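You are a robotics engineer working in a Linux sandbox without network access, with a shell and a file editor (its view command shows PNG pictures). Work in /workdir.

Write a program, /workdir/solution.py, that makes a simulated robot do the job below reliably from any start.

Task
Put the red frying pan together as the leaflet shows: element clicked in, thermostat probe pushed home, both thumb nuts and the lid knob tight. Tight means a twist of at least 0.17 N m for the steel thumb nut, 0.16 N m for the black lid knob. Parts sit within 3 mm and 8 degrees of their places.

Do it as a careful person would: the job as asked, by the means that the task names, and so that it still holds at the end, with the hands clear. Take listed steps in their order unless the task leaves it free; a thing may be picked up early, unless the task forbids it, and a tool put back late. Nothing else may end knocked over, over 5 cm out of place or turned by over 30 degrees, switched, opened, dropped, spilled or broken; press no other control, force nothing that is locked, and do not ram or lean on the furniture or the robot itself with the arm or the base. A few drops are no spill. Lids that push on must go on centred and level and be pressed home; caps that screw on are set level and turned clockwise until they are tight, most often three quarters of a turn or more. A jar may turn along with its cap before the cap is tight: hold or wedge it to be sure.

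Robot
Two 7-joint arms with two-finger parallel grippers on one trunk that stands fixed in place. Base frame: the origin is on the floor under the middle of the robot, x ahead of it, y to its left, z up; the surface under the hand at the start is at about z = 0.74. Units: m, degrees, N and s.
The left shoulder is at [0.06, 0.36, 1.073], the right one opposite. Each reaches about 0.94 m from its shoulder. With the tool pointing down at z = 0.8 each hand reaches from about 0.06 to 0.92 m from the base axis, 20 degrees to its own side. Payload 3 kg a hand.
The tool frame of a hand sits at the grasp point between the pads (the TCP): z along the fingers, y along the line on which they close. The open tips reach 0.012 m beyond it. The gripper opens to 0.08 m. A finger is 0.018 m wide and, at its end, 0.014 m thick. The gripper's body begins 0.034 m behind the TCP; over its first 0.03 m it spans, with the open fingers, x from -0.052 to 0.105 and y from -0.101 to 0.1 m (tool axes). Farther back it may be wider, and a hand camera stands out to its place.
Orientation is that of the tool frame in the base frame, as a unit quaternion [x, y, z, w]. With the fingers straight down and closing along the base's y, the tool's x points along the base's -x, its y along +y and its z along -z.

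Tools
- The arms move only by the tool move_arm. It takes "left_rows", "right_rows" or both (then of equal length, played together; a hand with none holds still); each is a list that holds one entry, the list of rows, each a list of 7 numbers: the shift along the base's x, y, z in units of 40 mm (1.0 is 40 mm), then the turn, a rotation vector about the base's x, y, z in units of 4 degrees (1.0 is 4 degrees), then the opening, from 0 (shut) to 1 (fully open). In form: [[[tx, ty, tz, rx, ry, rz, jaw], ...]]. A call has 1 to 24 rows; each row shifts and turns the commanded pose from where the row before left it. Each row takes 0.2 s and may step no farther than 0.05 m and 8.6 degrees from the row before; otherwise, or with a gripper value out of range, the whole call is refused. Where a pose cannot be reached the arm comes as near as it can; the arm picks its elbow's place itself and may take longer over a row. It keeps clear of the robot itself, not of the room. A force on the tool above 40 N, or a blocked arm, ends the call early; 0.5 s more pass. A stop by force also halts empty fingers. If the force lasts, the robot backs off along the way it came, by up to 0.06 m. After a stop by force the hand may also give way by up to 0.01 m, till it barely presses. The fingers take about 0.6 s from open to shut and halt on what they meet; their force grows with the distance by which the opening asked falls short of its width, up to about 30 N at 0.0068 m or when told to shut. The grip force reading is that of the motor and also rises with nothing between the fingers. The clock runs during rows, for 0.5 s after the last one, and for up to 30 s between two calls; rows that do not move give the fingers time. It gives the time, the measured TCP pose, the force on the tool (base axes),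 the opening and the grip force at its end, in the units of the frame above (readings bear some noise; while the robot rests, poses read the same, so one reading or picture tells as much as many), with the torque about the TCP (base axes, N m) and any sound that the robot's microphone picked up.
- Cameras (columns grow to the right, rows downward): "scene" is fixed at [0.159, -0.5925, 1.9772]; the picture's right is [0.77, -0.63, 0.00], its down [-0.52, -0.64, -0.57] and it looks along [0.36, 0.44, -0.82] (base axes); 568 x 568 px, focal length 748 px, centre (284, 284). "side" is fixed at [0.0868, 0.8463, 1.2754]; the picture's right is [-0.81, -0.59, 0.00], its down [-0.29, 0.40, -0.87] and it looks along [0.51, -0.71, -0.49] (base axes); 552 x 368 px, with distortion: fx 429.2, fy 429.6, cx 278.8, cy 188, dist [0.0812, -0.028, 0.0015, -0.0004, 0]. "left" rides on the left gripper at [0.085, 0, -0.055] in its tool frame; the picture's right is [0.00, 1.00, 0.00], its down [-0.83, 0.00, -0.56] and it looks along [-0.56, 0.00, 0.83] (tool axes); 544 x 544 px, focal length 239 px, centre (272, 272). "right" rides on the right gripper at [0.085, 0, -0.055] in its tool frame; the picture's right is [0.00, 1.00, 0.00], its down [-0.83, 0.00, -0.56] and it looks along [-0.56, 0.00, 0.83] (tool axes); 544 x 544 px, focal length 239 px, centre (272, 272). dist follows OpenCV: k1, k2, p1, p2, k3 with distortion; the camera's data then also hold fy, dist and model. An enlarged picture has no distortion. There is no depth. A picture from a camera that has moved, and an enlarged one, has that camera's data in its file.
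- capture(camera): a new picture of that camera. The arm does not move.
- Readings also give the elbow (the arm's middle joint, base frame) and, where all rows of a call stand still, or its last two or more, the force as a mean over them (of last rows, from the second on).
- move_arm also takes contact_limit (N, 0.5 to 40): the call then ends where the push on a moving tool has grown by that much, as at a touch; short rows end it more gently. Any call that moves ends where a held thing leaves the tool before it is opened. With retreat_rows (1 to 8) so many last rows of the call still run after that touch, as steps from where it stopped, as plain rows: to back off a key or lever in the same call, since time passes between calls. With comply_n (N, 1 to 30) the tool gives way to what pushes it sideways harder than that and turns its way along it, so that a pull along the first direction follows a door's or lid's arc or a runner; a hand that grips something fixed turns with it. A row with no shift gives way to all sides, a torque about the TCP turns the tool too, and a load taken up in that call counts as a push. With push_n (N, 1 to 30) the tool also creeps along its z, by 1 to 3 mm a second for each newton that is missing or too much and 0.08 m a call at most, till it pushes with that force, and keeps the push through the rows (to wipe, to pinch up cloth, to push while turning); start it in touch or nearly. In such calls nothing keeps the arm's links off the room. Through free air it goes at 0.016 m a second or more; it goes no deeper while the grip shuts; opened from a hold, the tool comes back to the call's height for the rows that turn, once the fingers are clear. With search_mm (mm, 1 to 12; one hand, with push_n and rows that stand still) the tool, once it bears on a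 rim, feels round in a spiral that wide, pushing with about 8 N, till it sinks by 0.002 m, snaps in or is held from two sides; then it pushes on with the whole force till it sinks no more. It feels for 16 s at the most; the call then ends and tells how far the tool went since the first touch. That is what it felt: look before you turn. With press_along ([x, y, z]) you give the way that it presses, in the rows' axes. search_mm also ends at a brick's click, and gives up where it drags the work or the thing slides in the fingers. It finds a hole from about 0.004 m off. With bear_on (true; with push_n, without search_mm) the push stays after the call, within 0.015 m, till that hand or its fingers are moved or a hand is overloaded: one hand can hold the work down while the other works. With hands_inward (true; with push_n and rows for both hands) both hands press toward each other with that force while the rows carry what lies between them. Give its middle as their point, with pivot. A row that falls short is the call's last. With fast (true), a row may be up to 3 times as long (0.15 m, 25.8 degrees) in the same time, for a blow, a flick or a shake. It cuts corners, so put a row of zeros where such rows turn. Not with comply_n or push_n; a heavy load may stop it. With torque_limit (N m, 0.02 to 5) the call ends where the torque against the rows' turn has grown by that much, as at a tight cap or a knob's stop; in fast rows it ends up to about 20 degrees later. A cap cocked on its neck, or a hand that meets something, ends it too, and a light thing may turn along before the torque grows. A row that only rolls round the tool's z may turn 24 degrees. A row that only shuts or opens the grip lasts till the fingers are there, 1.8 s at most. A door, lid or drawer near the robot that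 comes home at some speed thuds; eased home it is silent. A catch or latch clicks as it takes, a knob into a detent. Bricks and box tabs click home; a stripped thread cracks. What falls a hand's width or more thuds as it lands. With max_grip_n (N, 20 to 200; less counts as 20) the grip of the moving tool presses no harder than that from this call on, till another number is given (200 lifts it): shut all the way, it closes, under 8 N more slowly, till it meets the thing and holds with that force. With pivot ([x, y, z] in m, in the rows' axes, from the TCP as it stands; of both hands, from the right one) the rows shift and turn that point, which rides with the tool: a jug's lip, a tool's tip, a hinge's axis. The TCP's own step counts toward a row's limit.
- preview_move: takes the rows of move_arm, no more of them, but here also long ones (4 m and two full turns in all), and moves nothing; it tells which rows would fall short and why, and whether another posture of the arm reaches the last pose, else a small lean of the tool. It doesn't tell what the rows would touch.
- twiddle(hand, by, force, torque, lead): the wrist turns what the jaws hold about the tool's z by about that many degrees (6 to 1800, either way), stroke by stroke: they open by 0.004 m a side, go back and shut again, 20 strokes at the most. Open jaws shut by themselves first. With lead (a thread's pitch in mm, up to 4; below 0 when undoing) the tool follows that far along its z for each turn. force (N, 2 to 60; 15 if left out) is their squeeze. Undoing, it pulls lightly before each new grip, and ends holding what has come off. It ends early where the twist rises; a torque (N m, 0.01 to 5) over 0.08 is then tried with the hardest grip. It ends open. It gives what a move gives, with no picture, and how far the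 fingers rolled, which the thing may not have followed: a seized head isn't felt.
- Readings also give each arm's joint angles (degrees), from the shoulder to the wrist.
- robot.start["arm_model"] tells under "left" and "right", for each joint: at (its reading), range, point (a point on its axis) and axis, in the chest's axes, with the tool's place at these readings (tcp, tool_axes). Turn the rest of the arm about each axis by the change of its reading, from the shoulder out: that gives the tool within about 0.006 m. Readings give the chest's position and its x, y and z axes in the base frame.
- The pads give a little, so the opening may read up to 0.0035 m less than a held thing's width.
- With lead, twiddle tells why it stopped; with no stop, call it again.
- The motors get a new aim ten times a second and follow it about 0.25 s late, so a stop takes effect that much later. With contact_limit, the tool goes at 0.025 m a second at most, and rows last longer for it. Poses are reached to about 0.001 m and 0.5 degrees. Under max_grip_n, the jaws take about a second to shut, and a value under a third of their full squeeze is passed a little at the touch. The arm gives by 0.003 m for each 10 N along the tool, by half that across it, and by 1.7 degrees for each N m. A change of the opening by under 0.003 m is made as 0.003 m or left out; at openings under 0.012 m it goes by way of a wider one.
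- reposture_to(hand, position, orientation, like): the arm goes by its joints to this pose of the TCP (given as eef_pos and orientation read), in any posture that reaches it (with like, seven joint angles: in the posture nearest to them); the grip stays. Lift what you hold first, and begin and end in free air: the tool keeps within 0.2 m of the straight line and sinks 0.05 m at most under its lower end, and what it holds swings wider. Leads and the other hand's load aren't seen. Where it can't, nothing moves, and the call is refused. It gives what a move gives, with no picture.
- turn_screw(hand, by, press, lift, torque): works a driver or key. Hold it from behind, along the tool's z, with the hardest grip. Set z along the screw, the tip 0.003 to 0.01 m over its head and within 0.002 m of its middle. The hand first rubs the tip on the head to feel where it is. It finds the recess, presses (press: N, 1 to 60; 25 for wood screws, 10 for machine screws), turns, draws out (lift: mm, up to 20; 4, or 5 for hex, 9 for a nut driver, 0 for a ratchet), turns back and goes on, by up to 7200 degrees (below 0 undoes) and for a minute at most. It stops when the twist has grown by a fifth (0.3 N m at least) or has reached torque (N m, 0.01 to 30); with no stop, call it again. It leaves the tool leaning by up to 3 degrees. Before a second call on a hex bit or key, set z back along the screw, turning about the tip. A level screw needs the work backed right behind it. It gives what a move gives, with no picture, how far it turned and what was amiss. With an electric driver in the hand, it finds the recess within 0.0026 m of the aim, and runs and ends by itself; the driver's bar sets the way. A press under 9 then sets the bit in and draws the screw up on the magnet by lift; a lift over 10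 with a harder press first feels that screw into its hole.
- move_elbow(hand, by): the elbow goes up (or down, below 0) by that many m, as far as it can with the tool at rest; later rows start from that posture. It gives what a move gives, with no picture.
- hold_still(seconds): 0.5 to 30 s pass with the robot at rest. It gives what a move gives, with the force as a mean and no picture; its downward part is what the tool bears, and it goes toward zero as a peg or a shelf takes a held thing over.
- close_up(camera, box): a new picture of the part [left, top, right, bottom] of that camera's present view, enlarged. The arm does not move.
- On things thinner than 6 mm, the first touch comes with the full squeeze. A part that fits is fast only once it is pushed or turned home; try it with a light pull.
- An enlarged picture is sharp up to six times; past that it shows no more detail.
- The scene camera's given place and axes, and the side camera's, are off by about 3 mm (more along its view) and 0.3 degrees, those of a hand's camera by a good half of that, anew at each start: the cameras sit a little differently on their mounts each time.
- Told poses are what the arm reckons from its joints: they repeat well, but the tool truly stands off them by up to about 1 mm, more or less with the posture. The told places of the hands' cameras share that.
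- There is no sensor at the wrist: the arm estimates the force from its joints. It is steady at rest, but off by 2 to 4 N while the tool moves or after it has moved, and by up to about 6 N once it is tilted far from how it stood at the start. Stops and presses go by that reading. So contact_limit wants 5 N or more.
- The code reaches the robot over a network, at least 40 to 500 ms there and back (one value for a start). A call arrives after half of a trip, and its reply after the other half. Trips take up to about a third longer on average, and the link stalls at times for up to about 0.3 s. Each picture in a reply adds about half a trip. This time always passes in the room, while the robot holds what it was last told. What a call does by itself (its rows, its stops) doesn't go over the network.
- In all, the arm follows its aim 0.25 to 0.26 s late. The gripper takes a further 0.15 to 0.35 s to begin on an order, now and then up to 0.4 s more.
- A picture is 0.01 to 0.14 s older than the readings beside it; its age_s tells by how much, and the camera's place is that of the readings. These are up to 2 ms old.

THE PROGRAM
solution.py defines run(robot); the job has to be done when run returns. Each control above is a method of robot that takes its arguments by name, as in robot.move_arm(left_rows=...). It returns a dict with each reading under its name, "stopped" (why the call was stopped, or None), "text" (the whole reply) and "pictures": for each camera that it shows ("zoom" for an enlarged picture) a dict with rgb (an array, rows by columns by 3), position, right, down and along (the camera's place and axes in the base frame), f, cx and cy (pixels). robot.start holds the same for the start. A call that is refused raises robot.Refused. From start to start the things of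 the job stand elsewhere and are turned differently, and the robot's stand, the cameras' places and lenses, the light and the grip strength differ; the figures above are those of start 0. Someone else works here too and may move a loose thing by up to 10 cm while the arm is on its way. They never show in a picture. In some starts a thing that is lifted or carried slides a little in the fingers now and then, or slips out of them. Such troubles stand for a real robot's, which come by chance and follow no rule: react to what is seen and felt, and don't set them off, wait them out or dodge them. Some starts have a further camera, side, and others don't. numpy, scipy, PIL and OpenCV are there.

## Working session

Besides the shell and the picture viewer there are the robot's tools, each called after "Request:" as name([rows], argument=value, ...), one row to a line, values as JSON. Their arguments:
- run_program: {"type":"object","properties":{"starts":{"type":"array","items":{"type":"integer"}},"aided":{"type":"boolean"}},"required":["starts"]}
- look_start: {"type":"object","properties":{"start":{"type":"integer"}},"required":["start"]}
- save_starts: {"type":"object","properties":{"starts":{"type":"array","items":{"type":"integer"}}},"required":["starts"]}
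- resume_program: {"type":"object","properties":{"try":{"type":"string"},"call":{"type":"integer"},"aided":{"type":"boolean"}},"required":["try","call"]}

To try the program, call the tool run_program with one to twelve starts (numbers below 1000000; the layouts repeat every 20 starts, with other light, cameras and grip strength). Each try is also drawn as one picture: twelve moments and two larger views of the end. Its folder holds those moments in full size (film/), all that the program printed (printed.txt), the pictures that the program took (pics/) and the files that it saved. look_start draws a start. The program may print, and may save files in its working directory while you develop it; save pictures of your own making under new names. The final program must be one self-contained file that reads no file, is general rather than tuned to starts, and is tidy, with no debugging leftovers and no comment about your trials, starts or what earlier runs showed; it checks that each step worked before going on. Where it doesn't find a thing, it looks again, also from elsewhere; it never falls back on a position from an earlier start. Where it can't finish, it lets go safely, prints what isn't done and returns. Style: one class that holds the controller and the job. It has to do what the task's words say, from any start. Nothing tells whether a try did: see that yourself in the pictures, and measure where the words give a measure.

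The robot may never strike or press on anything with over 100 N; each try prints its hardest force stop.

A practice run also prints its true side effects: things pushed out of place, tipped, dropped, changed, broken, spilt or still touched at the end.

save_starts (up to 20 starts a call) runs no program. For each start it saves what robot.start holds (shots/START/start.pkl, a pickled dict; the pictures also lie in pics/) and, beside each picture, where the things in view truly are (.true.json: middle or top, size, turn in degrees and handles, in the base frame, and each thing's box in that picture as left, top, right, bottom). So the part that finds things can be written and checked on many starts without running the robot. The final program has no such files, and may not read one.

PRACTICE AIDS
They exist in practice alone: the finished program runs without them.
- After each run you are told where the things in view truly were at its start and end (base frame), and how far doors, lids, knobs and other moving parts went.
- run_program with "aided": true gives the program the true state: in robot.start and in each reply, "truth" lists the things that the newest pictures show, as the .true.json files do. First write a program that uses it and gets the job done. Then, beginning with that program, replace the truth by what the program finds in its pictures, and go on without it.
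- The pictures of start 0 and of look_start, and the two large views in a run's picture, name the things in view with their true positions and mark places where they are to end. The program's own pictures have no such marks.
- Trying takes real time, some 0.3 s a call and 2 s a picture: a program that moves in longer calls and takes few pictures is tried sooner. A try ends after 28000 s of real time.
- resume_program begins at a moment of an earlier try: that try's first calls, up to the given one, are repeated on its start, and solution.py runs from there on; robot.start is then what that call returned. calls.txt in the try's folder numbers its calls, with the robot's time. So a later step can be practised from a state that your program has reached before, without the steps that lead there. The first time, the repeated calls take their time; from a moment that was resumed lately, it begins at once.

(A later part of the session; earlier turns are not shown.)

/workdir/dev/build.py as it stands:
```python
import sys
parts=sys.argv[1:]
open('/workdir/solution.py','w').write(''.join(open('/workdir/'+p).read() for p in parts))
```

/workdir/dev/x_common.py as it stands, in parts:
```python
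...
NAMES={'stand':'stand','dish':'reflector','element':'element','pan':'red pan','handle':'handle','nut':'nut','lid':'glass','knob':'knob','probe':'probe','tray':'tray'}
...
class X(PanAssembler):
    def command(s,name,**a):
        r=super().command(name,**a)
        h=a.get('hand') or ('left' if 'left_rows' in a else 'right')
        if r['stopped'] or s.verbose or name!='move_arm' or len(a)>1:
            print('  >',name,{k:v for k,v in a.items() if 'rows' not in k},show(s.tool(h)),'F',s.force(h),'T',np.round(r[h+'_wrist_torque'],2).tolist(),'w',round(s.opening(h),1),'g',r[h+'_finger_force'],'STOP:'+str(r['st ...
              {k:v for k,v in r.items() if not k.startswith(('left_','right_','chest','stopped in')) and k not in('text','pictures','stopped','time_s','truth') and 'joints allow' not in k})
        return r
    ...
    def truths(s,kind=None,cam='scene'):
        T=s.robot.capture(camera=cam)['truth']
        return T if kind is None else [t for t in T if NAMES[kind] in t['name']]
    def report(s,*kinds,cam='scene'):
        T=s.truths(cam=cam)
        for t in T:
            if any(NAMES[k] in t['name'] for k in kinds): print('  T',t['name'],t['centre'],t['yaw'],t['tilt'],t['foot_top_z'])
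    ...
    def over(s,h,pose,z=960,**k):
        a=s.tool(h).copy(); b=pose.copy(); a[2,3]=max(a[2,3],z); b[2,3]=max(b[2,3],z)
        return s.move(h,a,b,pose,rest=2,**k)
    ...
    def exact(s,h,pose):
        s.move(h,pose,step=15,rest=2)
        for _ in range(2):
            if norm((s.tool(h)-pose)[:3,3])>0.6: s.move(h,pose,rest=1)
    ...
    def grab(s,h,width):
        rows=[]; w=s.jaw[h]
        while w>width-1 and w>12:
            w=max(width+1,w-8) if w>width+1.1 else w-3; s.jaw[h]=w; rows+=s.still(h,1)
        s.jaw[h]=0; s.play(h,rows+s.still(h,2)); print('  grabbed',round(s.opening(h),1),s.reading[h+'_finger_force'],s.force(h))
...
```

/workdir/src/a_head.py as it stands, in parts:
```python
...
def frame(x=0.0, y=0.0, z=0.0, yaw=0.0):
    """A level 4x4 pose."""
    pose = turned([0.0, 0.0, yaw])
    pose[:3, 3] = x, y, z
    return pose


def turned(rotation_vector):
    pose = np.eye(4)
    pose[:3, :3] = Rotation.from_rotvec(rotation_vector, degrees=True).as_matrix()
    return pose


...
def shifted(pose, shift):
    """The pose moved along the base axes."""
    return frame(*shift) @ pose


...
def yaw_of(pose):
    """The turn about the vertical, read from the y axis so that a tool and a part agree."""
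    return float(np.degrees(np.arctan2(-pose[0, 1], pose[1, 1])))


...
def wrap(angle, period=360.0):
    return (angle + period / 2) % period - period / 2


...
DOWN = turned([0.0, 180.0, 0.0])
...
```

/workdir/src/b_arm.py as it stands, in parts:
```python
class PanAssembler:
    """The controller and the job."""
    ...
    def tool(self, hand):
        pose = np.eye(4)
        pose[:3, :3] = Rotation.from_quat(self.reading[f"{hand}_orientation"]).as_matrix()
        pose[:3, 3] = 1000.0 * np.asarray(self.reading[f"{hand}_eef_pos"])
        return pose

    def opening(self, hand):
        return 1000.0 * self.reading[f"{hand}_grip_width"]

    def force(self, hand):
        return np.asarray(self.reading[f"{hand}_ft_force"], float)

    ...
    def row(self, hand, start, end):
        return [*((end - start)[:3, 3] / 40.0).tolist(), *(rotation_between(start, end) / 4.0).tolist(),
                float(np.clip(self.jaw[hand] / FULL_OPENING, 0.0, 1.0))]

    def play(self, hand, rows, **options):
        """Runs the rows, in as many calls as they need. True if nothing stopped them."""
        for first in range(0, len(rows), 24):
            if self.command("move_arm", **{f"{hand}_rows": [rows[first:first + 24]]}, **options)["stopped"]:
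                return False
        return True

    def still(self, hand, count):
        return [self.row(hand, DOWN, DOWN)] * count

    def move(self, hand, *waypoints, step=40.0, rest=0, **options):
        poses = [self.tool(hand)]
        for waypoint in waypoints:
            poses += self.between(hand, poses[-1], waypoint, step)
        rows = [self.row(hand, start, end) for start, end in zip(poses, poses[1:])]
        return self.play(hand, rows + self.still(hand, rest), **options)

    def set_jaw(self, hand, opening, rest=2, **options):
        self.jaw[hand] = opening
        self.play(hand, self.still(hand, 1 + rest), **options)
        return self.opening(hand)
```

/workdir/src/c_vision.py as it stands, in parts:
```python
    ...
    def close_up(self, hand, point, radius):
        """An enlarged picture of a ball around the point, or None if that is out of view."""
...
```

Request:
resume_program(try="016_start9", call=255, aided=true)

```text
start 9: the program ran to its end; ended at 925 s after 104 calls; force stops 0; side effects: none; picture: runs/022_start9/film.png
truly, at the start (base frame, m): frying pan stand middle [0.524, 0.077, 0.783], turned -91.0 degrees; reflector dish middle [0.419, 0.42, 0.752], turned -95.0 degrees; red pan middle [0.588, 0.351, 0.772], turned -95.0 degrees; side handle middle [0.477, -0.18, 0.755], turned -91.0 degrees; side handle middle [0.399, -0.178, 0.755], turned -91.0 degrees; round glass lid middle [0.594, -0.306, 0.77], turned -91.0 degrees; grey thermostat probe middle [0.392, -0.289, 0.761], turned 105.0 degrees; heating element middle [0.416, 0.287, 0.755], turned -95.0 degrees; steel thumb nut middle [0.741, -0.203, 0.747], turned 167.0 degrees; steel thumb nut middle [0.575, -0.086, 0.747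], turned 45.0 degrees; black lid knob middle [0.366, -0.372, 0.759], turned 96.0 degrees; frying pan leaflet middle [0.845, 0.157, 0.873], turned -80.0 degrees; white enamel tray middle [0.512, 0.357, 0.746], turned -95.0 degrees; cream enamel tray middle [0.52, -0.266, 0.746], turned -91.0 degrees
truly, at the end (base frame, m): frying pan stand middle [0.524, 0.076, 0.783], turned -91.0 degrees; red pan middle [0.562, 0.075, 0.826], turned -91.0 degrees; side handle middle [0.56, -0.056, 0.829], turned -91.0 degrees; side handle middle [0.564, 0.206, 0.828], turned 89.0 degrees; round glass lid middle [0.562, 0.075, 0.863], turned -104.0 degrees; grey thermostat probe middle [0.392, -0.289, 0.761], turned 105.0 degrees; steel thumb nut middle [0.56, -0.037, 0.849], turned 160.0 degrees; steel thumb nut middle [0.575, -0.086, 0.747], turned 45.0 degrees; black lid knob middle [0.562, 0.075, 0.892], turned 98.0 degrees; white enamel tray middle [0.513, 0.355, 0.746], turned -94.0 degrees; frying pan leaflet middle [0.845, 0.157, 0.873], turned -80.0 degrees; cream enamel tray middle [0.52, -0.266, 0.746], turned -91.0 degrees
 -1.  -1.9] T [0.07, 0.05, 0.2] w 16.2 g 0.0  {'left hand out of reach, approached as far as the arm can': 'row 2 (row 2: joint 1, 6 at its end (1 is at the shoulder); short by 0.003 m and 1.0 degrees)'}
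0 [489.2 138.1 874.8] [1.3 0.  1. ] [1.3 0.  1. ] [1.3 0.  1. ] [1.3 0.  1.1]
1 [489.2 138.2 873.9] [1.6 1.7 0.6] [1.6 1.7 0.6] [1.6 1.7 0.6] [1.6 1.8 0.7]
2 [489.3 138.2 872.8] [1.4 1.  1.6] [1.4 1.  1.5] [1.4 1.  1.5] [1.4 1.  1.5]
3 [489.6 138.1 871.8] [1.3 0.5 1.2] [1.3 0.4 1.2] [1.2 0.4 1.2] [1.2 0.5 1.2]
4 [489.6 138.1 871.9] [1.6 0.9 0.8] [1.6 0.9 0.8] [1.6 0.9 0.8] [1.6 0.8 0.8]
5 [489.6 138.1 871.9] [1.5 0.8 0.8] [1.5 0.8 0.8] [1.6 0.9 0.8] [1.6 0.8 0.8]
  T red pan [0.562, 0.075, 0.826] -91.0 0 [0.798, 0.854]
  T round glass lid [0.562, 0.075, 0.863] -104.0 0 [0.837, 0.889]
VARIANT 68 16
  > move_arm {'contact_limit': 6} [506.5 124.8 879.5] yaw -40.3 tilt 42.2 F [-0.9  0.3  0.2] T [0.02, 0.07, 0.17] w 16.2 g 0.2  {'left hand out of reach, approached as far as the arm can': 'row 3 (row 3: joint 1, 6 at its end (1 is at the shoulder); short by 0.005 m and 1.0 degrees)'}
0 [506.6 125.  878.6] [-0.3  0.8  1.1] [-0.3  0.8  1.1] [-0.4  0.8  1.2] [-0.3  0.8  1.2]
1 [506.5 125.  877.5] [-0.6  1.1  0.8] [-0.6  1.1  0.8] [-0.5  1.1  0.8] [-0.6  1.1  0.8]
2 [506.6 125.  876.6] [-0.9  2.   1.3] [-0.8  2.   1.3] [-0.9  2.   1.3] [-0.9  2.   1.3]
3 [506.6 125.  876.6] [-0.8  2.   1.3] [-0.8  2.1  1.3] [-0.8  2.   1.4] [-0.9  2.   1.4]
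4 [506.6 125.  875.6] [-1.5  1.3  0.9] [-1.5  1.3  0.9] [-1.5  1.3  0.8] [-1.5  1.3  0.8]
5 [506.6 125.  875.6] [-1.5  1.4  0.9] [-1.5  1.3  0.9] [-1.5  1.4  0.8] [-1.5  1.3  0.9]
  T red pan [0.562, 0.075, 0.826] -91.0 0 [0.798, 0.854]
  T round glass lid [0.562, 0.075, 0.863] -104.0 0 [0.837, 0.889]
VARIANT 80 0
  > move_arm {'contact_limit': 6} [505.9 127.5 876.7] yaw -40.9 tilt 42.7 F [-0.1  0.8 -0.3] T [-0.03, 0.07, 0.23] w 0.0 g 27.8  {}
0 [505.9 127.7 876.6] [0.7 1.2 0. ] [0.7 1.2 0. ] [0.7 1.1 0. ] [0.7 1.1 0. ]
1 [505.9 127.8 875.8] [0.5 1.4 0.4] [0.6 1.4 0.4] [0.6 1.4 0.4] [0.6 1.4 0.3]
2 [505.9 127.6 874.7] [0.1 1.3 0.5] [0.1 1.3 0.4] [0.1 1.3 0.5] [0.1 1.3 0.5]
3 [506.2 127.8 873.7] [0.4 0.9 0. ] [0.4 0.9 0. ] [0.4 0.9 0. ] [0.4 0.9 0. ]
4 [506.2 127.7 873.7] [ 0.4  0.9 -0.1] [0.4 0.9 0. ] [ 0.4  0.9 -0.1] [0.4 0.9 0. ]
5 [505.8 127.8 872.6] [0.4 1.8 0.2] [0.4 1.8 0.3] [0.4 1.8 0.2] [0.4 1.8 0.3]
  T red pan [0.562, 0.075, 0.826] -91.0 0 [0.798, 0.854]
  T round glass lid [0.562, 0.075, 0.863] -104.0 0 [0.837, 0.889]
```

```bash
cd /workdir; cat > dev/x9.py <<'E'
def brace(c,direction,lean,r,z):
    return frame(c[0],c[1],z,direction+180)@frame(-r,0,0)@turned([0,-lean,0])@DOWN@frame(-9,0,-12)
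def run(robot):
    s=X(robot); h='left'; s.jaw['right']=54; A='right'
    c=(562.3,75.3); d=115; L=36
    at=lambda a:frame(*c,903,d+a)@DOWN
    s.move(A,at(0),rest=2)
    s.jaw[h]=16
    s.move(h,frame(*c,900,d+180)@frame(-280,0,0)@DOWN,rest=2)
    for r,z,jaw in ((80,848,16),(68,852,16),(80,848,0)):
        print('VARIANT',r,jaw); s.jaw[h]=jaw
        s.move(h,brace(c,d,L,r,z+10),step=20,rest=2); f0=s.force(h); print(s.reading['left_joint angles'])
        s.move(h,brace(c,d,L,r,z-5),step=3,contact_limit=6)
        for i in range(6):
            ok=s.move(h,shifted(s.tool(h),[0,0,-1]),rest=2)
            out=[]
            for k in range(3):
                ok=ok and s.play(h,s.still(h,1)); out.append(s.force(h)-f0)
            print(i,s.tool(h)[:3,3],*out)
            if not ok: break
        s.report('lid',cam=A)
        for a in (15,25,-15,-25): print(a,robot.preview_move(right_rows=[[s.row(A,at(0),at(a))]])['text'][:100])
        s.move(h,shifted(s.tool(h),[0,0,16]),step=10)
E
python3 dev/build.py src/a_head.py src/b_arm.py src/c_vision.py dev/x_common.py dev/x9.py
```

```text
(no output)
```

Request:
resume_program(try="016_start9", call=255, aided=true)

```text
start 9: the program ran to its end; ended at 907 s after 98 calls; force stops 0; side effects: none; picture: runs/023_start9/film.png
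truly, at the start (base frame, m): frying pan stand middle [0.524, 0.077, 0.783], turned -91.0 degrees; reflector dish middle [0.419, 0.42, 0.752], turned -95.0 degrees; red pan middle [0.588, 0.351, 0.772], turned -95.0 degrees; side handle middle [0.477, -0.18, 0.755], turned -91.0 degrees; side handle middle [0.399, -0.178, 0.755], turned -91.0 degrees; round glass lid middle [0.594, -0.306, 0.77], turned -91.0 degrees; grey thermostat probe middle [0.392, -0.289, 0.761], turned 105.0 degrees; heating element middle [0.416, 0.287, 0.755], turned -95.0 degrees; steel thumb nut middle [0.741, -0.203, 0.747], turned 167.0 degrees; steel thumb nut middle [0.575, -0.086, 0.747], turned 45.0 degrees; black lid knob middle [0.366, -0.372, 0.759], turned 96.0 degrees; frying pan leaflet middle [0.845, 0.157, 0.873], turned -80.0 degrees; white enamel tray middle [0.512, 0.357, 0.746], turned -95.0 degrees; cream enamel tray middle [0.52, -0.266, 0.746], turned -91.0 degrees
truly, at the end (base frame, m): frying pan stand middle [0.524, 0.077, 0.782], turned -90.0 degrees; red pan middle [0.562, 0.076, 0.826], turned -90.0 degrees; side handle middle [0.562, -0.054, 0.829], turned -92.0 degrees; side handle middle [0.562, 0.207, 0.828], turned 89.0 degrees; round glass lid middle [0.562, 0.076, 0.863], turned -108.0 degrees; grey thermostat probe middle [0.392, -0.289, 0.761], turned 105.0 degrees; steel thumb nut middle [0.562, -0.036, 0.849], turned -150.0 degrees; steel thumb nut middle [0.575, -0.086, 0.747], turned 45.0 degrees; black lid knob middle [0.562, 0.076, 0.892], turned 94.0 degrees; white enamel tray middle [0.513, 0.355, 0.746], turned -94.0 degrees; frying pan leaflet middle [0.845, 0.157, 0.873], turned -80.0 degrees; cream enamel tray middle [0.52, -0.266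, 0.746], turned -91.0 degrees
5] yaw -65.0 tilt 36.1 F [-1.5 -0.2 -0.7] T [0.05, -0.14, 0.09] w 16.2 g 0.0 STOP:w 5 (left hand): the force on the tool changed by as much as was asked; the c {}
0 [528.4 147.8 862.4] [ 0.5 -2.4  1.9] [ 0.5 -2.4  1.9] [ 0.6 -2.4  1.9]
1 [528.5 147.9 862.4] [ 1.2 -3.1  2.7] [ 0.1 -2.1  5. ] [-3.1 -0.4 12.8]
2 [528.5 147.5 862.4] [ 0.3 -3.1  8. ] [ 0.4 -3.   7.9] [ 0.4 -3.   8. ]
3 [528.7 147.4 862.4] [-0.1 -2.1 10.4] [ 0.5 -2.4  8.2] [-0.2 -2.  10.9]
4 [528.9 147.7 862.4] [ 2.3 -2.8 10.1] [ 1.1 -2.3 10.9] [ 0.5 -2.2 11.6]
5 [529.3 148.4 862.3] [-3.2  1.1 22.1] [ 0.  -1.3 14.7] [ 2.7 -2.3 13. ]
  T round glass lid [0.564, 0.077, 0.863] -103.0 0 [0.837, 0.889]
15 every row is in reach
25 every row is in reach
-15 every row is in reach
-25 every row is in reach
VARIANT 68 16
[37.8, 12.8, -12.7, 137.7, 89.0, 24.8, -121.5]
  > move_arm {'contact_limit': 6} [533.6 136.8 865.5] yaw -64.9 tilt 36.0 F [-0.2  1.7 -0.5] T [-0.2, 0.0, 0.05] w 16.2 g 0.1 STOP:w 5 (left hand): the force on the tool changed by as much as was asked; the c {}
0 [533.7 136.7 865.5] [1.4 1.4 3.1] [1.4 1.3 3.2] [1.5 1.3 3.2]
1 [533.7 136.8 865.5] [0.8 1.3 5.6] [0.7 1.4 5.7] [0.7 1.4 5.7]
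2 [533.7 136.8 865.4] [0.3 1.4 7.9] [0.3 1.4 8. ] [0.3 1.4 8.1]
3 [533.8 136.8 865.4] [-0.3  1.4 10.4] [-0.2  1.4 10.5] [-0.2  1.4 10.5]
4 [533.8 136.8 865.4] [-1.   1.5 12.9] [-1.   1.5 13. ] [-1.   1.5 12.9]
5 [533.9 136.8 865.4] [-1.3  1.4 15.3] [-1.4  1.8 15.5] [-1.2  1.6 15.3]
  T round glass lid [0.564, 0.077, 0.863] -103.0 0 [0.837, 0.889]
15 every row is in reach
25 every row is in reach
-15 every row is in reach
-25 every row is in reach
VARIANT 80 0
[37.1, 12.2, -12.5, 139.0, 90.9, 24.2, -124.0]
  > move_arm {'contact_limit': 6} [528.6 147.2 862.3] yaw -65.0 tilt 36.5 F [-0.9  1.3  0.4] T [-0.1, 0.03, 0.11] w 0.0 g 27.5 STOP:w 6 (left hand): the force on the tool changed by as much as was asked; the c {}
0 [528.6 147.2 862.2] [-1.7  0.5  2.6] [-1.7  0.5  2.6] [-1.7  0.5  2.6]
1 [528.6 147.2 862.2] [-2.3  0.6  5.1] [-2.3  0.7  5.1] [-2.3  0.6  5.1]
2 [529.2 148.  862.2] [-1.  -0.6  7.5] [-1.  -0.5  7.5] [-1.  -0.5  7.5]
3 [529.2 148.  862.1] [-1.6 -0.2 10.2] [-1.5 -0.1 10.2] [-1.5 -0.2 10.2]
4 [529.2 148.  862.1] [-2.  -0.1 12.6] [-2.   0.  12.7] [-2.  -0.1 12.7]
5 [529.2 148.  862.1] [-2.8 -0.1 14.8] [-2.8 -0.2 14.8] [-2.8 -0.1 14.8]
  T round glass lid [0.562, 0.076, 0.863] -108.0 0 [0.837, 0.889]
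15 every row is in reach
25 every row is in reach
-15 every row is in reach
-25 every row is in reach
```

```bash
cd /workdir; cut -c1-230 runs/023_start9/printed.txt | head -16
```

```text
VARIANT 80 16
[37.8, 12.4, -13.3, 138.8, 91.5, 24.7, -124.6]
  > move_arm {'contact_limit': 6} [528.4 147.9 862.5] yaw -65.0 tilt 36.1 F [-1.5 -0.2 -0.7] T [0.05, -0.14, 0.09] w 16.2 g 0.0 STOP:w 5 (left hand): the force on the tool changed by as much as was asked; the c {}
0 [528.4 147.8 862.4] [ 0.5 -2.4  1.9] [ 0.5 -2.4  1.9] [ 0.6 -2.4  1.9]
1 [528.5 147.9 862.4] [ 1.2 -3.1  2.7] [ 0.1 -2.1  5. ] [-3.1 -0.4 12.8]
2 [528.5 147.5 862.4] [ 0.3 -3.1  8. ] [ 0.4 -3.   7.9] [ 0.4 -3.   8. ]
3 [528.7 147.4 862.4] [-0.1 -2.1 10.4] [ 0.5 -2.4  8.2] [-0.2 -2.  10.9]
4 [528.9 147.7 862.4] [ 2.3 -2.8 10.1] [ 1.1 -2.3 10.9] [ 0.5 -2.2 11.6]
5 [529.3 148.4 862.3] [-3.2  1.1 22.1] [ 0.  -1.3 14.7] [ 2.7 -2.3 13. ]
  T round glass lid [0.564, 0.077, 0.863] -103.0 0 [0.837, 0.889]
15 every row is in reach
25 every row is in reach
-15 every row is in reach
-25 every row is in reach
VARIANT 68 16
[37.8, 12.8, -12.7, 137.7, 89.0, 24.8, -121.5]
```

```bash
cd /workdir; cat > dev/x9.py <<'E'
def brace(c,direction,lean,r,z):
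    return frame(c[0],c[1],z,direction+180)@frame(-r,0,0)@turned([0,-lean,0])@DOWN@frame(-9,0,-12)
def run(robot):
    s=X(robot); h='left'; s.jaw['right']=50; A='right'
    c=(562.3,75.3); d=115; L=36
    at=lambda a:frame(*c,904,d+a)@DOWN
    s.move(A,at(20),rest=2)
    s.jaw[h]=16
    s.move(h,frame(*c,900,d+180)@frame(-280,0,0)@DOWN,rest=2)
    s.move(h,brace(c,d,L,66,862),step=20,rest=2)
    s.move(h,brace(c,d,L,66,847),step=3,contact_limit=6)
    s.move(h,shifted(s.tool(h),[0,0,-4]),step=1,rest=2)
    def rep(*k):
        T=s.truths(cam=A); print('   ',[(t['name'][-4:],t['yaw']) for t in T if any(NAMES[x] in t['name'] for x in k)],'left',s.force(h),s.reading.get('heard'))
    def c2(name,**a):
        r=PanAssembler.command(s,name,**a); return r
    s.command=c2; rep('lid','nut','pan')
    for t in (0.15,0.2,0.25,0.3,0.3,0.4,0.5,0.65,0.8,1.0,1.3):
        s.set_jaw(A,48,0); s.move(A,at(20),rest=1); s.grab(A,40)
        s.play(A,[s.row(A,DOWN,frame(yaw=-3)@DOWN)]*14,torque_limit=t); print(t,round(wrap(yaw_of(s.tool(A))-d-20)),str(s.reading['stopped'])[:60],s.reading['right_wrist_torque'][2]); rep('lid','nut','pan')
        if 'heard' in s.reading: break
    s.set_jaw(A,50,0); s.move(h,shifted(s.tool(h),[0,0,20]),step=5); s.move(h,frame(*c,900,d+180)@frame(-280,0,0)@DOWN,frame(300,520,1120)@DOWN); rep('lid','nut','pan')
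    s.move(A,shifted(s.tool(A),[0,0,60]))
    p=frame(560.3,-36.6,857,105)@DOWN
    s.over(A,shifted(p,[0,0,60]),z=965); s.set_jaw(A,39)
    s.exact(A,shifted(p,[0,0,20])); s.move(A,p,step=5,rest=1,contact_limit=8)
    for t in (0.15,0.2,0.25,0.3,0.4,0.5,0.65,0.8,1.0):
        s.set_jaw(A,34,0); s.move(A,p,rest=1); s.grab(A,25)
        s.play(A,[s.row(A,DOWN,frame(yaw=-3)@DOWN)]*12,torque_limit=t); print(t,round(wrap(yaw_of(s.tool(A))-105)),str(s.reading['stopped'])[:60],s.reading['right_wrist_torque'][2]); rep('handle','nut','pan')
        if 'heard' in s.reading: break
    s.set_jaw(A,39,0)
E
python3 dev/build.py src/a_head.py src/b_arm.py src/c_vision.py dev/x_common.py dev/x9.py
```

```text
(no output)
```

Request:
resume_program(try="016_start9", call=255, aided=true)

```text
start 9: the program ran to its end; ended at 1015 s after 117 calls; force stops 1, the hardest at 40 N; side effects: none; picture: runs/024_start9/film.png
truly, at the start (base frame, m): frying pan stand middle [0.524, 0.077, 0.783], turned -91.0 degrees; reflector dish middle [0.419, 0.42, 0.752], turned -95.0 degrees; red pan middle [0.588, 0.351, 0.772], turned -95.0 degrees; side handle middle [0.477, -0.18, 0.755], turned -91.0 degrees; side handle middle [0.399, -0.178, 0.755], turned -91.0 degrees; round glass lid middle [0.594, -0.306, 0.77], turned -91.0 degrees; grey thermostat probe middle [0.392, -0.289, 0.761], turned 105.0 degrees; heating element middle [0.416, 0.287, 0.755], turned -95.0 degrees; steel thumb nut middle [0.741, -0.203, 0.747], turned 167.0 degrees; steel thumb nut middle [0.575, -0.086, 0.747], turned 45.0 degrees; black lid knob middle [0.366, -0.372, 0.759], turned 96.0 degrees; frying pan leaflet middle [0.845, 0.157, 0.873], turned -80.0 degrees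; white enamel tray middle [0.512, 0.357, 0.746], turned -95.0 degrees; cream enamel tray middle [0.52, -0.266, 0.746], turned -91.0 degrees
truly, at the end (base frame, m): frying pan stand middle [0.524, 0.076, 0.783], turned -91.0 degrees; red pan middle [0.562, 0.074, 0.826], turned -91.0 degrees; side handle middle [0.56, -0.057, 0.829], turned -92.0 degrees; side handle middle [0.565, 0.205, 0.828], turned 89.0 degrees; round glass lid middle [0.562, 0.074, 0.863], turned -65.0 degrees; grey thermostat probe middle [0.392, -0.289, 0.761], turned 105.0 degrees; steel thumb nut middle [0.56, -0.038, 0.849], turned 158.0 degrees; steel thumb nut middle [0.575, -0.086, 0.747], turned 45.0 degrees; black lid knob middle [0.562, 0.074, 0.892], turned 128.0 degrees; cream enamel tray middle [0.52, -0.266, 0.746], turned -91.0 degrees; frying pan leaflet middle [0.845, 0.157, 0.873], turned -80.0 degrees; white enamel tray middle [0.513, 0.355, 0.746], turned -94.0 degrees
2 -0.1 -1.7]
0.65 -42 None 0.13
    [(' pan', -91.0), (' lid', -25.0), (' nut', 161.0), (' nut', 45.0)] left [-0.8  1.8 -0.6] None
  grabbed 38.0 35.5 [-1.4 -0.6  0. ]
0.8 -42 None 0.1
    [(' pan', -91.0), (' lid', -65.0), (' nut', 160.0), (' nut', 45.0)] left [-0.3  1.9 -1.1] None
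  grabbed 38.0 35.2 [-0.3  0.1 -0.7]
1.0 0 stopped in row 2 (right hand): the force on the tool passed  0.09
    [(' pan', -91.0), (' lid', -70.0), (' nut', 161.0), (' nut', 45.0)] left [-1.1  2.3  1. ] None
  grabbed 38.0 35.3 [-0.8 -0.6 -0.7]
1.3 -42 None 0.11
    [(' pan', -91.0), (' lid', -109.0), (' nut', 161.0), (' nut', 45.0)] left [-1.3  2.4 -0.5] None
    [(' pan', -91.0), (' lid', -109.0), (' nut', 161.0), (' nut', 45.0)] left [ 0.5 -0.3  0.2] None
  grabbed 24.1 35.1 [-1.   1.1  0.1]
0.15 0 stopped in row 2 (right hand): the torque grew by the amount 0.01
    [(' pan', -91.0), ('ndle', -91.0), ('ndle', 89.0), (' nut', 161.0), (' nut', 45.0)] left [ 1.   0.6 -0.6] None
  grabbed 24.1 35.1 [-0.8  0.6  1.2]
0.2 -21 stopped in row 9 (right hand): the torque grew by the amount -0.04
    [(' pan', -91.0), ('ndle', -91.0), ('ndle', 89.0), (' nut', 160.0), (' nut', 45.0)] left [ 1.   0.7 -0.7] None
  grabbed 23.9 34.8 [-0.4 -0.7  0.3]
0.25 -1 stopped in row 2 (right hand): the torque grew by the amount -0.06
    [(' pan', -91.0), ('ndle', -91.0), ('ndle', 89.0), (' nut', 160.0), (' nut', 45.0)] left [ 0.9  0.7 -0.7] None
  grabbed 24.1 35.7 [-0.3 -0.4 -0.6]
0.3 -23 stopped in row 9 (right hand): the torque grew by the amount 0.11
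    [(' pan', -91.0), ('ndle', -91.0), ('ndle', 89.0), (' nut', 160.0), (' nut', 45.0)] left [ 1.   0.6 -0.6] None
  grabbed 23.9 34.5 [-0.3  0.7  0.2]
0.4 -36 None 0.16
    [(' pan', -91.0), ('ndle', -91.0), ('ndle', 89.0), (' nut', 159.0), (' nut', 45.0)] left [ 1.   0.7 -0.6] None
  grabbed 23.9 35.4 [-0.9  0.  -0.5]
0.5 -36 None 0.32
    [(' pan', -91.0), ('ndle', -91.0), ('ndle', 89.0), (' nut', 159.0), (' nut', 45.0)] left [ 1.   0.5 -0.4] None
  grabbed 23.9 35.6 [-0.2 -0.4 -0.3]
0.65 -36 None 0.33
    [(' pan', -91.0), ('ndle', -91.0), ('ndle', 89.0), (' nut', 159.0), (' nut', 45.0)] left [ 1.   0.9 -0.3] None
  grabbed 23.9 35.0 [-0.3  0.1  1.5]
0.8 -36 None 0.36
    [(' pan', -91.0), ('ndle', -92.0), ('ndle', 89.0), (' nut', 158.0), (' nut', 45.0)] left [ 0.9  0.8 -0.1] None
  grabbed 23.9 34.8 [ 0.7 -0.7 -0.3]
1.0 -36 None 0.35
    [(' pan', -91.0), ('ndle', -92.0), ('ndle', 89.0), (' nut', 158.0), (' nut', 45.0)] left [0.4 0.7 0. ] None
```

```bash
cd /workdir; grep -v grabbed runs/024_start9/printed.txt | cut -c1-230 | head -26
```

```text
  > move_arm {'contact_limit': 6} [534.7 134.8 865.9] yaw -65.1 tilt 36.0 F [-2.1  2.1  1.4] T [-0.05, 0.0, 0.16] w 16.2 g 0.1 STOP:w 6 (left hand): the force on the tool changed by as much as was asked; the c {}
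    [(' pan', -91.0), (' lid', -104.0), (' nut', 160.0), (' nut', 45.0)] left [-3.3  1.6 12.3] None
0.15 -1 stopped in row 2 (right hand): the torque grew by the amount 0.11
    [(' pan', -91.0), (' lid', -103.0), (' nut', 160.0), (' nut', 45.0)] left [-2.   2.8  1. ] None
0.2 -42 None 0.05
    [(' pan', -91.0), (' lid', -142.0), (' nut', 160.0), (' nut', 45.0)] left [-1.3  2.4 -0.2] None
0.25 -42 None 0.14
    [(' pan', -91.0), (' lid', 177.0), (' nut', 161.0), (' nut', 45.0)] left [-1.1  2.8 -0.2] None
0.3 -42 None 0.08
    [(' pan', -91.0), (' lid', 133.0), (' nut', 160.0), (' nut', 45.0)] left [-1.6  1.6  0. ] None
0.3 -42 None 0.11
    [(' pan', -91.0), (' lid', 93.0), (' nut', 161.0), (' nut', 45.0)] left [-1.7  1.7 -0.4] None
0.4 -42 None -0.02
    [(' pan', -91.0), (' lid', 54.0), (' nut', 161.0), (' nut', 45.0)] left [-1.5  1.4 -0.7] None
0.5 -42 None 0.14
    [(' pan', -91.0), (' lid', 14.0), (' nut', 161.0), (' nut', 45.0)] left [-0.9  1.6 -0.1] None
0.65 -42 None 0.13
    [(' pan', -91.0), (' lid', -25.0), (' nut', 161.0), (' nut', 45.0)] left [-0.8  1.8 -0.6] None
0.8 -42 None 0.1
    [(' pan', -91.0), (' lid', -65.0), (' nut', 160.0), (' nut', 45.0)] left [-0.3  1.9 -1.1] None
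1.0 0 stopped in row 2 (right hand): the force on the tool passed  0.09
    [(' pan', -91.0), (' lid', -70.0), (' nut', 161.0), (' nut', 45.0)] left [-1.1  2.3  1. ] None
1.3 -42 None 0.11
    [(' pan', -91.0), (' lid', -109.0), (' nut', 161.0), (' nut', 45.0)] left [-1.3  2.4 -0.5] None
    [(' pan', -91.0), (' lid', -109.0), (' nut', 161.0), (' nut', 45.0)] left [ 0.5 -0.3  0.2] None
0.15 0 stopped in row 2 (right hand): the torque grew by the amount 0.01
```

```bash
cd /workdir; cat > dev/x9.py <<'E'
def brace(c,direction,lean,r,z):
    return frame(c[0],c[1],z,direction+180)@frame(-r,0,0)@turned([0,-lean,0])@DOWN@frame(-9,0,-12)
def run(robot):
    s=X(robot); h='left'; s.jaw['right']=50; A='right'
    c=(562.3,75.3); d=115; L=36
    at=lambda a:frame(*c,904,d+a)@DOWN
    s.move(A,at(20),rest=2)
    s.jaw[h]=16
    s.move(h,frame(*c,900,d+180)@frame(-280,0,0)@DOWN,rest=2)
    s.move(h,brace(c,d,L,66,862),step=20,rest=2)
    s.move(h,brace(c,d,L,66,847),step=3,contact_limit=6)
    s.move(h,shifted(s.tool(h),[0,0,-4]),step=1,rest=2)
    s.play(h,s.still(h,4),push_n=13,press_along=[0,0,-1],bear_on=True)
    def rep(*k):
        T=s.truths(cam=A); print('   ',[(t['name'][-4:],t['yaw']) for t in T if any(NAMES[x] in t['name'] for x in k)],'left',s.force(h),s.reading.get('heard'))
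    def c2(name,**a):
        r=PanAssembler.command(s,name,**a); return r
    s.command=c2; rep('lid','knob')
    for a in (35,45,55,-35,-45,-55): print(a,robot.preview_move(right_rows=[[s.row(A,at(20),at(a))]])['text'][:100])
    for t in (-1,2,0.25,0.3,0.35,0.35,0.45,0.6,0.8,1.1):
        a0=-20 if t<0 else 20
        s.jaw[A]=46; s.play(A,s.still(A,1)); s.move(A,at(a0)); s.jaw[A]=41; r=s.still(A,1); s.jaw[A]=0; s.play(A,r+s.still(A,2))
        s.play(A,[s.row(A,DOWN,frame(yaw=-np.sign(a0)*5)@DOWN)]*(8 if t<2 else 2),torque_limit=abs(t)); print(t,round(wrap(yaw_of(s.tool(A))-d-a0)),str(s.reading['stopped'])[:60],s.reading['right_wrist_torque'][2],s.reading['time_s']); rep('lid','knob')
        if 'heard' in s.reading: break
    s.set_jaw(A,50,0); s.move(h,shifted(s.tool(h),[0,0,20]),step=5); rep('lid','knob','nut')
E
python3 dev/build.py src/a_head.py src/b_arm.py src/c_vision.py dev/x_common.py dev/x9.py
```

```text
(no output)
```

Request:
resume_program(try="016_start9", call=255, aided=true)

```text
start 9: the program ran to its end; ended at 902 s after 66 calls; force stops 1, the hardest at 95 N; side effects: none; picture: runs/025_start9/film.png
truly, at the start (base frame, m): frying pan stand middle [0.524, 0.077, 0.783], turned -91.0 degrees; reflector dish middle [0.419, 0.42, 0.752], turned -95.0 degrees; red pan middle [0.588, 0.351, 0.772], turned -95.0 degrees; side handle middle [0.477, -0.18, 0.755], turned -91.0 degrees; side handle middle [0.399, -0.178, 0.755], turned -91.0 degrees; round glass lid middle [0.594, -0.306, 0.77], turned -91.0 degrees; grey thermostat probe middle [0.392, -0.289, 0.761], turned 105.0 degrees; heating element middle [0.416, 0.287, 0.755], turned -95.0 degrees; steel thumb nut middle [0.741, -0.203, 0.747],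 turned 167.0 degrees; steel thumb nut middle [0.575, -0.086, 0.747], turned 45.0 degrees; black lid knob middle [0.366, -0.372, 0.759], turned 96.0 degrees; frying pan leaflet middle [0.845, 0.157, 0.873], turned -80.0 degrees; white enamel tray middle [0.512, 0.357, 0.746], turned -95.0 degrees; cream enamel tray middle [0.52, -0.266, 0.746], turned -91.0 degrees
truly, at the end (base frame, m): frying pan stand middle [0.524, 0.076, 0.783], turned -91.0 degrees; red pan middle [0.562, 0.074, 0.826], turned -91.0 degrees; side handle middle [0.56, -0.057, 0.829], turned -91.0 degrees; side handle middle [0.565, 0.205, 0.828], turned 88.0 degrees; round glass lid middle [0.562, 0.074, 0.863], turned -10.0 degrees; grey thermostat probe middle [0.392, -0.289, 0.761], turned 105.0 degrees; steel thumb nut middle [0.56, -0.038, 0.849], turned 161.0 degrees; steel thumb nut middle [0.575, -0.086, 0.747], turned 45.0 degrees; black lid knob middle [0.562, 0.074, 0.892], turned 177.0 degrees; white enamel tray middle [0.513, 0.355, 0.746], turned -94.0 degrees; frying pan leaflet middle [0.845, 0.157, 0.873], turned -80.0 degrees; cream enamel tray middle [0.52, -0.266, 0.746], turned -91.0 degrees
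  > move_arm {'contact_limit': 6} [534.7 134.8 865.9] yaw -65.1 tilt 36.0 F [-2.1  2.1  1.4] T [-0.05, 0.0, 0.16] w 16.2 g 0.1 STOP:w 6 (left hand): the force on the tool changed by as much as was asked; the c {}
  > move_arm {'push_n': 13, 'press_along': [0, 0, -1], 'bear_on': True} [534.4 134.4 865.8] yaw -65.2 tilt 36.0 F [-3.9  1.8 15.5] T [-0.09, 0.05, 0.24] w 16.2 g 0.3  {}
    [(' lid', -104.0), ('knob', 98.0)] left [-3.9  1.8 15.5] None
35 every row is in reach
45 every row is in reach
55 every row is in reach
-35 every row is in reach
-45 every row is in reach
-55 every row is in reach
-1 40 None 0.11 821.1
    [(' lid', -95.0), ('knob', 138.0)] left [-2.7  1.2 -0.8] None
2 -10 None 0.09 827.4
    [(' lid', -95.0), ('knob', 128.0)] left [-2.7  1.2 -0.9] None
0.25 -40 None 0.04 836.3
    [(' lid', -121.0), ('knob', 88.0)] left [-2.7  0.6 -0.7] None
0.3 -40 None -0.06 844.6
    [(' lid', -154.0), ('knob', 46.0)] left [ 5.  -0.2  6.2] None
0.35 -40 None 0.08 853.1
    [(' lid', 171.0), ('knob', 7.0)] left [-1.6  1.   0. ] None
0.35 -40 None 0.15 861.8
    [(' lid', 134.0), ('knob', -32.0)] left [-1.8  1.6  0.1] None
0.45 -40 None 0.08 870.3
    [(' lid', 101.0), ('knob', -66.0)] left [-2.2  1.2 -1.5] None
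0.6 -40 None 0.15 879.2
    [(' lid', 63.0), ('knob', -105.0)] left [-1.8  1.1 -0.9] None
0.8 -40 None 0.14 888.7
    [(' lid', 26.0), ('knob', -144.0)] left [-1.3  0.7 -1.7] None
1.1 -40 None 0.13 897.5
    [(' lid', -10.0), ('knob', 177.0)] left [-1.1  0.5 -1.3] None
    [(' lid', -10.0), (' nut', 161.0), (' nut', 45.0), ('knob', 177.0)] left [-1.3  1.9 -0.3] None
```

```bash
cd /workdir; cat > dev/x9.py <<'E'
def brace(c,direction,lean,r,z):
    return frame(c[0],c[1],z,direction+180)@frame(-r,0,0)@turned([0,-lean,0])@DOWN@frame(-9,0,-12)
def run(robot):
    s=X(robot); h='left'; s.jaw['right']=50; A='right'
    c=(562.3,75.3); d=115; L=36
    at=lambda a:frame(*c,904,d+a)@DOWN
    s.move(A,at(0),rest=2)
    s.jaw[h]=16
    s.move(h,frame(*c,900,d+180)@frame(-280,0,0)@DOWN,rest=2)
    s.move(h,brace(c,d,L,66,862),step=20,rest=2)
    s.move(h,brace(c,d,L,66,847),step=3,contact_limit=6)
    s.move(h,shifted(s.tool(h),[0,0,-3]),step=1,rest=2)
    s.play(h,s.still(h,4),push_n=10,press_along=[0,0,-1],bear_on=True)
    def rep(*k):
        T=s.truths(cam=A); print('   ',[(t['name'][-4:],t['yaw']) for t in T if any(NAMES[x] in t['name'] for x in k)],'left',s.force(h),s.reading.get('heard'),s.reading['time_s'])
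    rep('lid','knob'); print(s.reading['right joints allow a turn about the tool\'s z of'] if 'right joints allow a turn about the tool\'s z of' in s.reading else '')
    print([ (a,robot.preview_move(right_rows=[[s.row(A,at(0),at(a))]])['text'][:60]) for a in (-65,-80,-95,-120,-150)])
    for by,t in ((-40,None),(-40,None),(50,.25),(50,.25),(50,.25),(50,.25),(30,.35),(30,.5)):
        r=s.command('twiddle',hand=A,by=by,lead=float(np.sign(by)),**({'torque':t} if t else {})); rep('lid','knob')
        s.jaw[A]=s.opening(A); s.move(A,frame(*s.tool(A)[:3,3],d)@DOWN)
    s.set_jaw(A,50,0); s.move(h,shifted(s.tool(h),[0,0,20]),step=5); rep('lid','knob','nut')
E
python3 dev/build.py src/a_head.py src/b_arm.py src/c_vision.py dev/x_common.py dev/x9.py; sed -n 258,275p runs/025_start9/calls.txt
```

```text
258 804.7 s move_arm
259 806.9 s move_arm
260 809.0 s move_arm
261 810.7 s move_arm
262 811.1 s capture
263 811.6 s preview_move
264 812.0 s preview_move
265 812.4 s preview_move
266 812.8 s preview_move
267 813.2 s preview_move
268 813.6 s preview_move
269 814.9 s move_arm
270 817.0 s move_arm
271 818.6 s move_arm
272 821.1 s move_arm
273 821.5 s capture
274 823.1 s move_arm
275 824.2 s move_arm
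```

Request:
resume_program(try="016_start9", call=255, aided=true)

```text
start 9: the program ran to its end; ended at 909 s after 39 calls; force stops 1, the hardest at 155 N; side effects: none; picture: runs/026_start9/film.png
truly, at the start (base frame, m): frying pan stand middle [0.524, 0.077, 0.783], turned -91.0 degrees; reflector dish middle [0.419, 0.42, 0.752], turned -95.0 degrees; red pan middle [0.588, 0.351, 0.772], turned -95.0 degrees; side handle middle [0.477, -0.18, 0.755], turned -91.0 degrees; side handle middle [0.399, -0.178, 0.755], turned -91.0 degrees; round glass lid middle [0.594, -0.306, 0.77], turned -91.0 degrees; grey thermostat probe middle [0.392, -0.289, 0.761], turned 105.0 degrees; heating element middle [0.416, 0.287, 0.755], turned -95.0 degrees; steel thumb nut middle [0.741, -0.203, 0.747], turned 167.0 degrees; steel thumb nut middle [0.575, -0.086, 0.747], turned 45.0 degrees; black lid knob middle [0.366, -0.372, 0.759], turned 96.0 degrees; frying pan leaflet middle [0.845, 0.157, 0.873], turned -80.0 degrees; white enamel tray middle [0.512, 0.357, 0.746], turned -95.0 degrees; cream enamel tray middle [0.52, -0.266, 0.746], turned -91.0 degrees
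truly, at the end (base frame, m): frying pan stand middle [0.524, 0.076, 0.783], turned -91.0 degrees; red pan middle [0.562, 0.077, 0.826], turned -91.0 degrees; side handle middle [0.561, -0.054, 0.829], turned -91.0 degrees; side handle middle [0.563, 0.208, 0.828], turned 89.0 degrees; round glass lid middle [0.563, 0.076, 0.863], turned 59.0 degrees; grey thermostat probe middle [0.392, -0.289, 0.761], turned 105.0 degrees; steel thumb nut middle [0.561, -0.035, 0.849], turned 161.0 degrees; steel thumb nut middle [0.575, -0.086, 0.747], turned 45.0 degrees; black lid knob middle [0.563, 0.076, 0.892], turned -99.0 degrees; white enamel tray middle [0.513, 0.355, 0.746], turned -94.0 degrees; frying pan leaflet middle [0.845, 0.157, 0.873], turned -80.0 degrees; cream enamel tray middle [0.52, -0.266, 0.746], turned -91.0 degrees
6 -1.1 -0.3] T [0.15, -0.01, 0.17] w 58.6 g 0.0  {'stops so far': '2, the hardest at 155 N', 'fingers rolled': -40.0, 'strokes': 2}
    [(' lid', -82.0), ('knob', 121.0)] left [-1.9  2.8 -1.3] None 827.4
  > twiddle {'hand': 'right', 'by': -40, 'lead': -1.0} [563.2  75.3 904.7] yaw 154.9 tilt 0.2 F [ 0.2 -1.2 -0.8] T [0.12, 0.11, 0.11] w 58.4 g 0.1  {'stops so far': '2, the hardest at 155 N', 'fingers rolled': -40.0, 'strokes': 1}
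    [(' lid', -42.0), ('knob', 161.0)] left [-2.5  2.5 -1.6] None 836.6
  > twiddle {'hand': 'right', 'by': 50, 'lead': 1.0, 'torque': 0.25} [562.3  75.2 904.4] yaw 65.1 tilt 0.2 F [-0.4 -0.6 -0.1] T [-0.02, 0.07, 0.05] w 58.4 g 0.1  {'stops so far': '2, the hardest at 155 N', 'fingers rolled': 50.0, 'strokes': 1}
    [(' lid', -92.0), ('knob', 111.0)] left [-1.5  1.1 -0.2] None 846.4
  > twiddle {'hand': 'right', 'by': 50, 'lead': 1.0, 'torque': 0.25} [562.9  74.9 904.5] yaw 65.1 tilt 0.2 F [-0.5 -0.2 -0.9] T [0.12, -0.04, 0.06] w 58.6 g 0.1  {'stops so far': '2, the hardest at 155 N', 'fingers rolled': 50.0, 'strokes': 1}
    [(' lid', -141.0), ('knob', 61.0)] left [-1.9  2.2 -0.3] None 856.3
  > twiddle {'hand': 'right', 'by': 50, 'lead': 1.0, 'torque': 0.25} [562.5  75.3 903.9] yaw 81.9 tilt 0.3 F [-1.4 -0.1 -0.5] T [0.11, -0.03, 0.13] w 58.6 g 0.1  {'stops so far': '2, the hardest at 155 N', 'fingers rolled': 50.0, 'strokes': 2}
    [(' lid', 168.0), ('knob', 11.0)] left [-2.   2.2 -0.6] None 875.1
  > twiddle {'hand': 'right', 'by': 50, 'lead': 1.0, 'torque': 0.25} [562.2  75.3 904.2] yaw 65.0 tilt 0.1 F [-0.3 -0.1 -0.6] T [0.01, 0.03, 0.06] w 58.6 g 0.1  {'stops so far': '2, the hardest at 155 N', 'fingers rolled': 50.0, 'strokes': 1}
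    [(' lid', 119.0), ('knob', -39.0)] left [-1.1  1.6 -0.6] None 884.8
  > twiddle {'hand': 'right', 'by': 30, 'lead': 1.0, 'torque': 0.35} [562.8  75.1 903.9] yaw 85.1 tilt 0.0 F [-0.6 -0.5 -1.3] T [0.08, 0.06, 0.08] w 58.4 g 0.1  {'stops so far': '2, the hardest at 155 N', 'fingers rolled': 30.0, 'strokes': 1}
    [(' lid', 89.0), ('knob', -69.0)] left [-0.5  0.6 -0.4] None 894.0
  > twiddle {'hand': 'right', 'by': 30, 'lead': 1.0, 'torque': 0.5} [562.6  75.4 904. ] yaw 85.1 tilt 0.2 F [ 0.  -0.7 -0.2] T [0.06, 0.12, 0.04] w 58.6 g 0.2  {'stops so far': '2, the hardest at 155 N', 'fingers rolled': 30.0, 'strokes': 1}
    [(' lid', 59.0), ('knob', -99.0)] left [ 0.   1.1 -1.2] None 902.9
    [(' lid', 59.0), (' nut', 161.0), (' nut', 45.0), ('knob', -99.0)] left [ 0.   2.1 -3.4] None 908.4
```

```bash
cd /workdir; head -6 runs/026_start9/printed.txt | cut -c1-700; ls runs/026_start9/pics | tail -30 | tr '\n' ' '
```

```text
  > move_arm {} [528.2 149.1 878.3] yaw -65.1 tilt 33.3 F [ 0.6  2.  -0.3] T [-0.13, 0.08, -0.07] w 16.2 g 0.0 STOP:w 12 (left hand): the arm was blocked (arm near the other arm); the commanded {'stops so far': 1}
  > move_arm {'contact_limit': 6} [533.5 136.8 865.2] yaw -65.1 tilt 35.6 F [-1.8  2.3 -0.2] T [-0.11, -0.1, 0.07] w 16.2 g 0.0 STOP:w 8 (left hand): the force on the tool changed by as much as was asked; the c {'stops so far': 1}
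  > move_arm {'push_n': 10, 'press_along': [0, 0, -1], 'bear_on': True} [542.2 138.5 870.4] yaw -64.5 tilt 36.0 F [-0.6  2.2  0.1] T [-0.08, 0.01, -0.05] w 16.2 g 0.1 STOP:w 3 (left hand): the force on the tool passed its limit at 155 N (the reading {'stops so far': '2, the hardest at 155 N'}
    [(' lid', -121.0), ('knob', 81.0)] left [-0.6  2.2  0.1] None 809.7

[(-65, 'every row is in reach'), (-80, 'every row is in reach'), (-95, 'every row is in reach'), (-120, 'every row is in reach'), (-150, 'every row is in reach')]
317_right.json 317_right.png 324_right.json 324_right.png 328_right.json 328_right.png 331_right.json 331_right.png 334_right.json 334_right.png 337_right.json 337_right.png 341_right.json 341_right.png 344_right.json 344_right.png 347_right.json 347_right.png 351_right.json 351_right.png 
```

```bash
cd /workdir; cat > dev/x10.py <<'E'
def run(robot):
    s=X(robot); h='left'
    s.move('right',frame(300,-520,1120)@DOWN)
    P=np.array([500.,270,930]); pic=robot.start['pictures']['side']; eye=np.array(pic['position'])*1000
    b=np.degrees(np.arctan2(*(eye-P)[1::-1])); out=[]
    for yaw in (b-90,b-180):
        s.move(h,frame(*P,yaw)@DOWN,rest=2)
        d=P+[0,0,130]-eye; z=d@pic['along']; u=pic['cx']+pic['f']*(d@pic['right'])/z; v=pic['cy']+pic['f']*(d@pic['down'])/z
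        v=max(v,125); r=robot.close_up(camera='side',box=[int(u-125),int(v-125),int(u+125),int(v+125)])['pictures']['zoom']
        out.append((s.tool(h),r))
    pickle.dump(out,open('hand.pkl','wb'))
E
python3 dev/build.py src/a_head.py src/b_arm.py src/c_vision.py dev/x_common.py dev/x10.py
```

```text
(no output)
```

Request:
run_program(starts=[0], aided=true)

```text
start 0: the program ran to its end; ended at 9 s after 5 calls; force stops 0; side effects: none; picture: runs/027_start0/film.png
truly, at the start (base frame, m): frying pan stand middle [0.706, 0.113, 0.783], turned 162.0 degrees; reflector dish middle [0.575, 0.508, 0.752], turned -91.0 degrees; red pan middle [0.748, 0.449, 0.772], turned -91.0 degrees; side handle middle [0.621, -0.124, 0.755], turned -90.0 degrees; side handle middle [0.543, -0.124, 0.755], turned -90.0 degrees; round glass lid middle [0.74, -0.248, 0.77], turned -90.0 degrees; grey thermostat probe middle [0.566, -0.219, 0.761], turned 32.0 degrees; heating element middle [0.581, 0.375, 0.755], turned -91.0 degrees; steel thumb nut middle [0.785, -0.112, 0.751], turned -90.0 degrees; steel thumb nut middle [0.705, -0.112, 0.751], turned -90.0 degrees; black lid knob middle [0.521, -0.357, 0.755], turned -134.0 degrees; cream enamel tray middle [0.665, -0.21, 0.746], turned -90.0 degrees; white enamel tray middle [0.672, 0.45, 0.746], turned -91.0 degrees
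truly, at the end (base frame, m): frying pan stand middle [0.706, 0.113, 0.783], turned 162.0 degrees; reflector dish middle [0.575, 0.508, 0.752], turned -91.0 degrees; red pan middle [0.748, 0.449, 0.772], turned -91.0 degrees; side handle middle [0.621, -0.124, 0.755], turned -90.0 degrees; side handle middle [0.543, -0.124, 0.755], turned -90.0 degrees; round glass lid middle [0.74, -0.248, 0.77], turned -90.0 degrees; grey thermostat probe middle [0.566, -0.219, 0.761], turned 32.0 degrees; heating element middle [0.581, 0.375, 0.755], turned -91.0 degrees; steel thumb nut middle [0.785, -0.112, 0.751], turned -90.0 degrees; steel thumb nut middle [0.705, -0.112, 0.751], turned -90.0 degrees; black lid knob middle [0.521, -0.357, 0.755], turned -134.0 degrees; white enamel tray middle [0.672, 0.45, 0.746], turned -91.0 degrees
```

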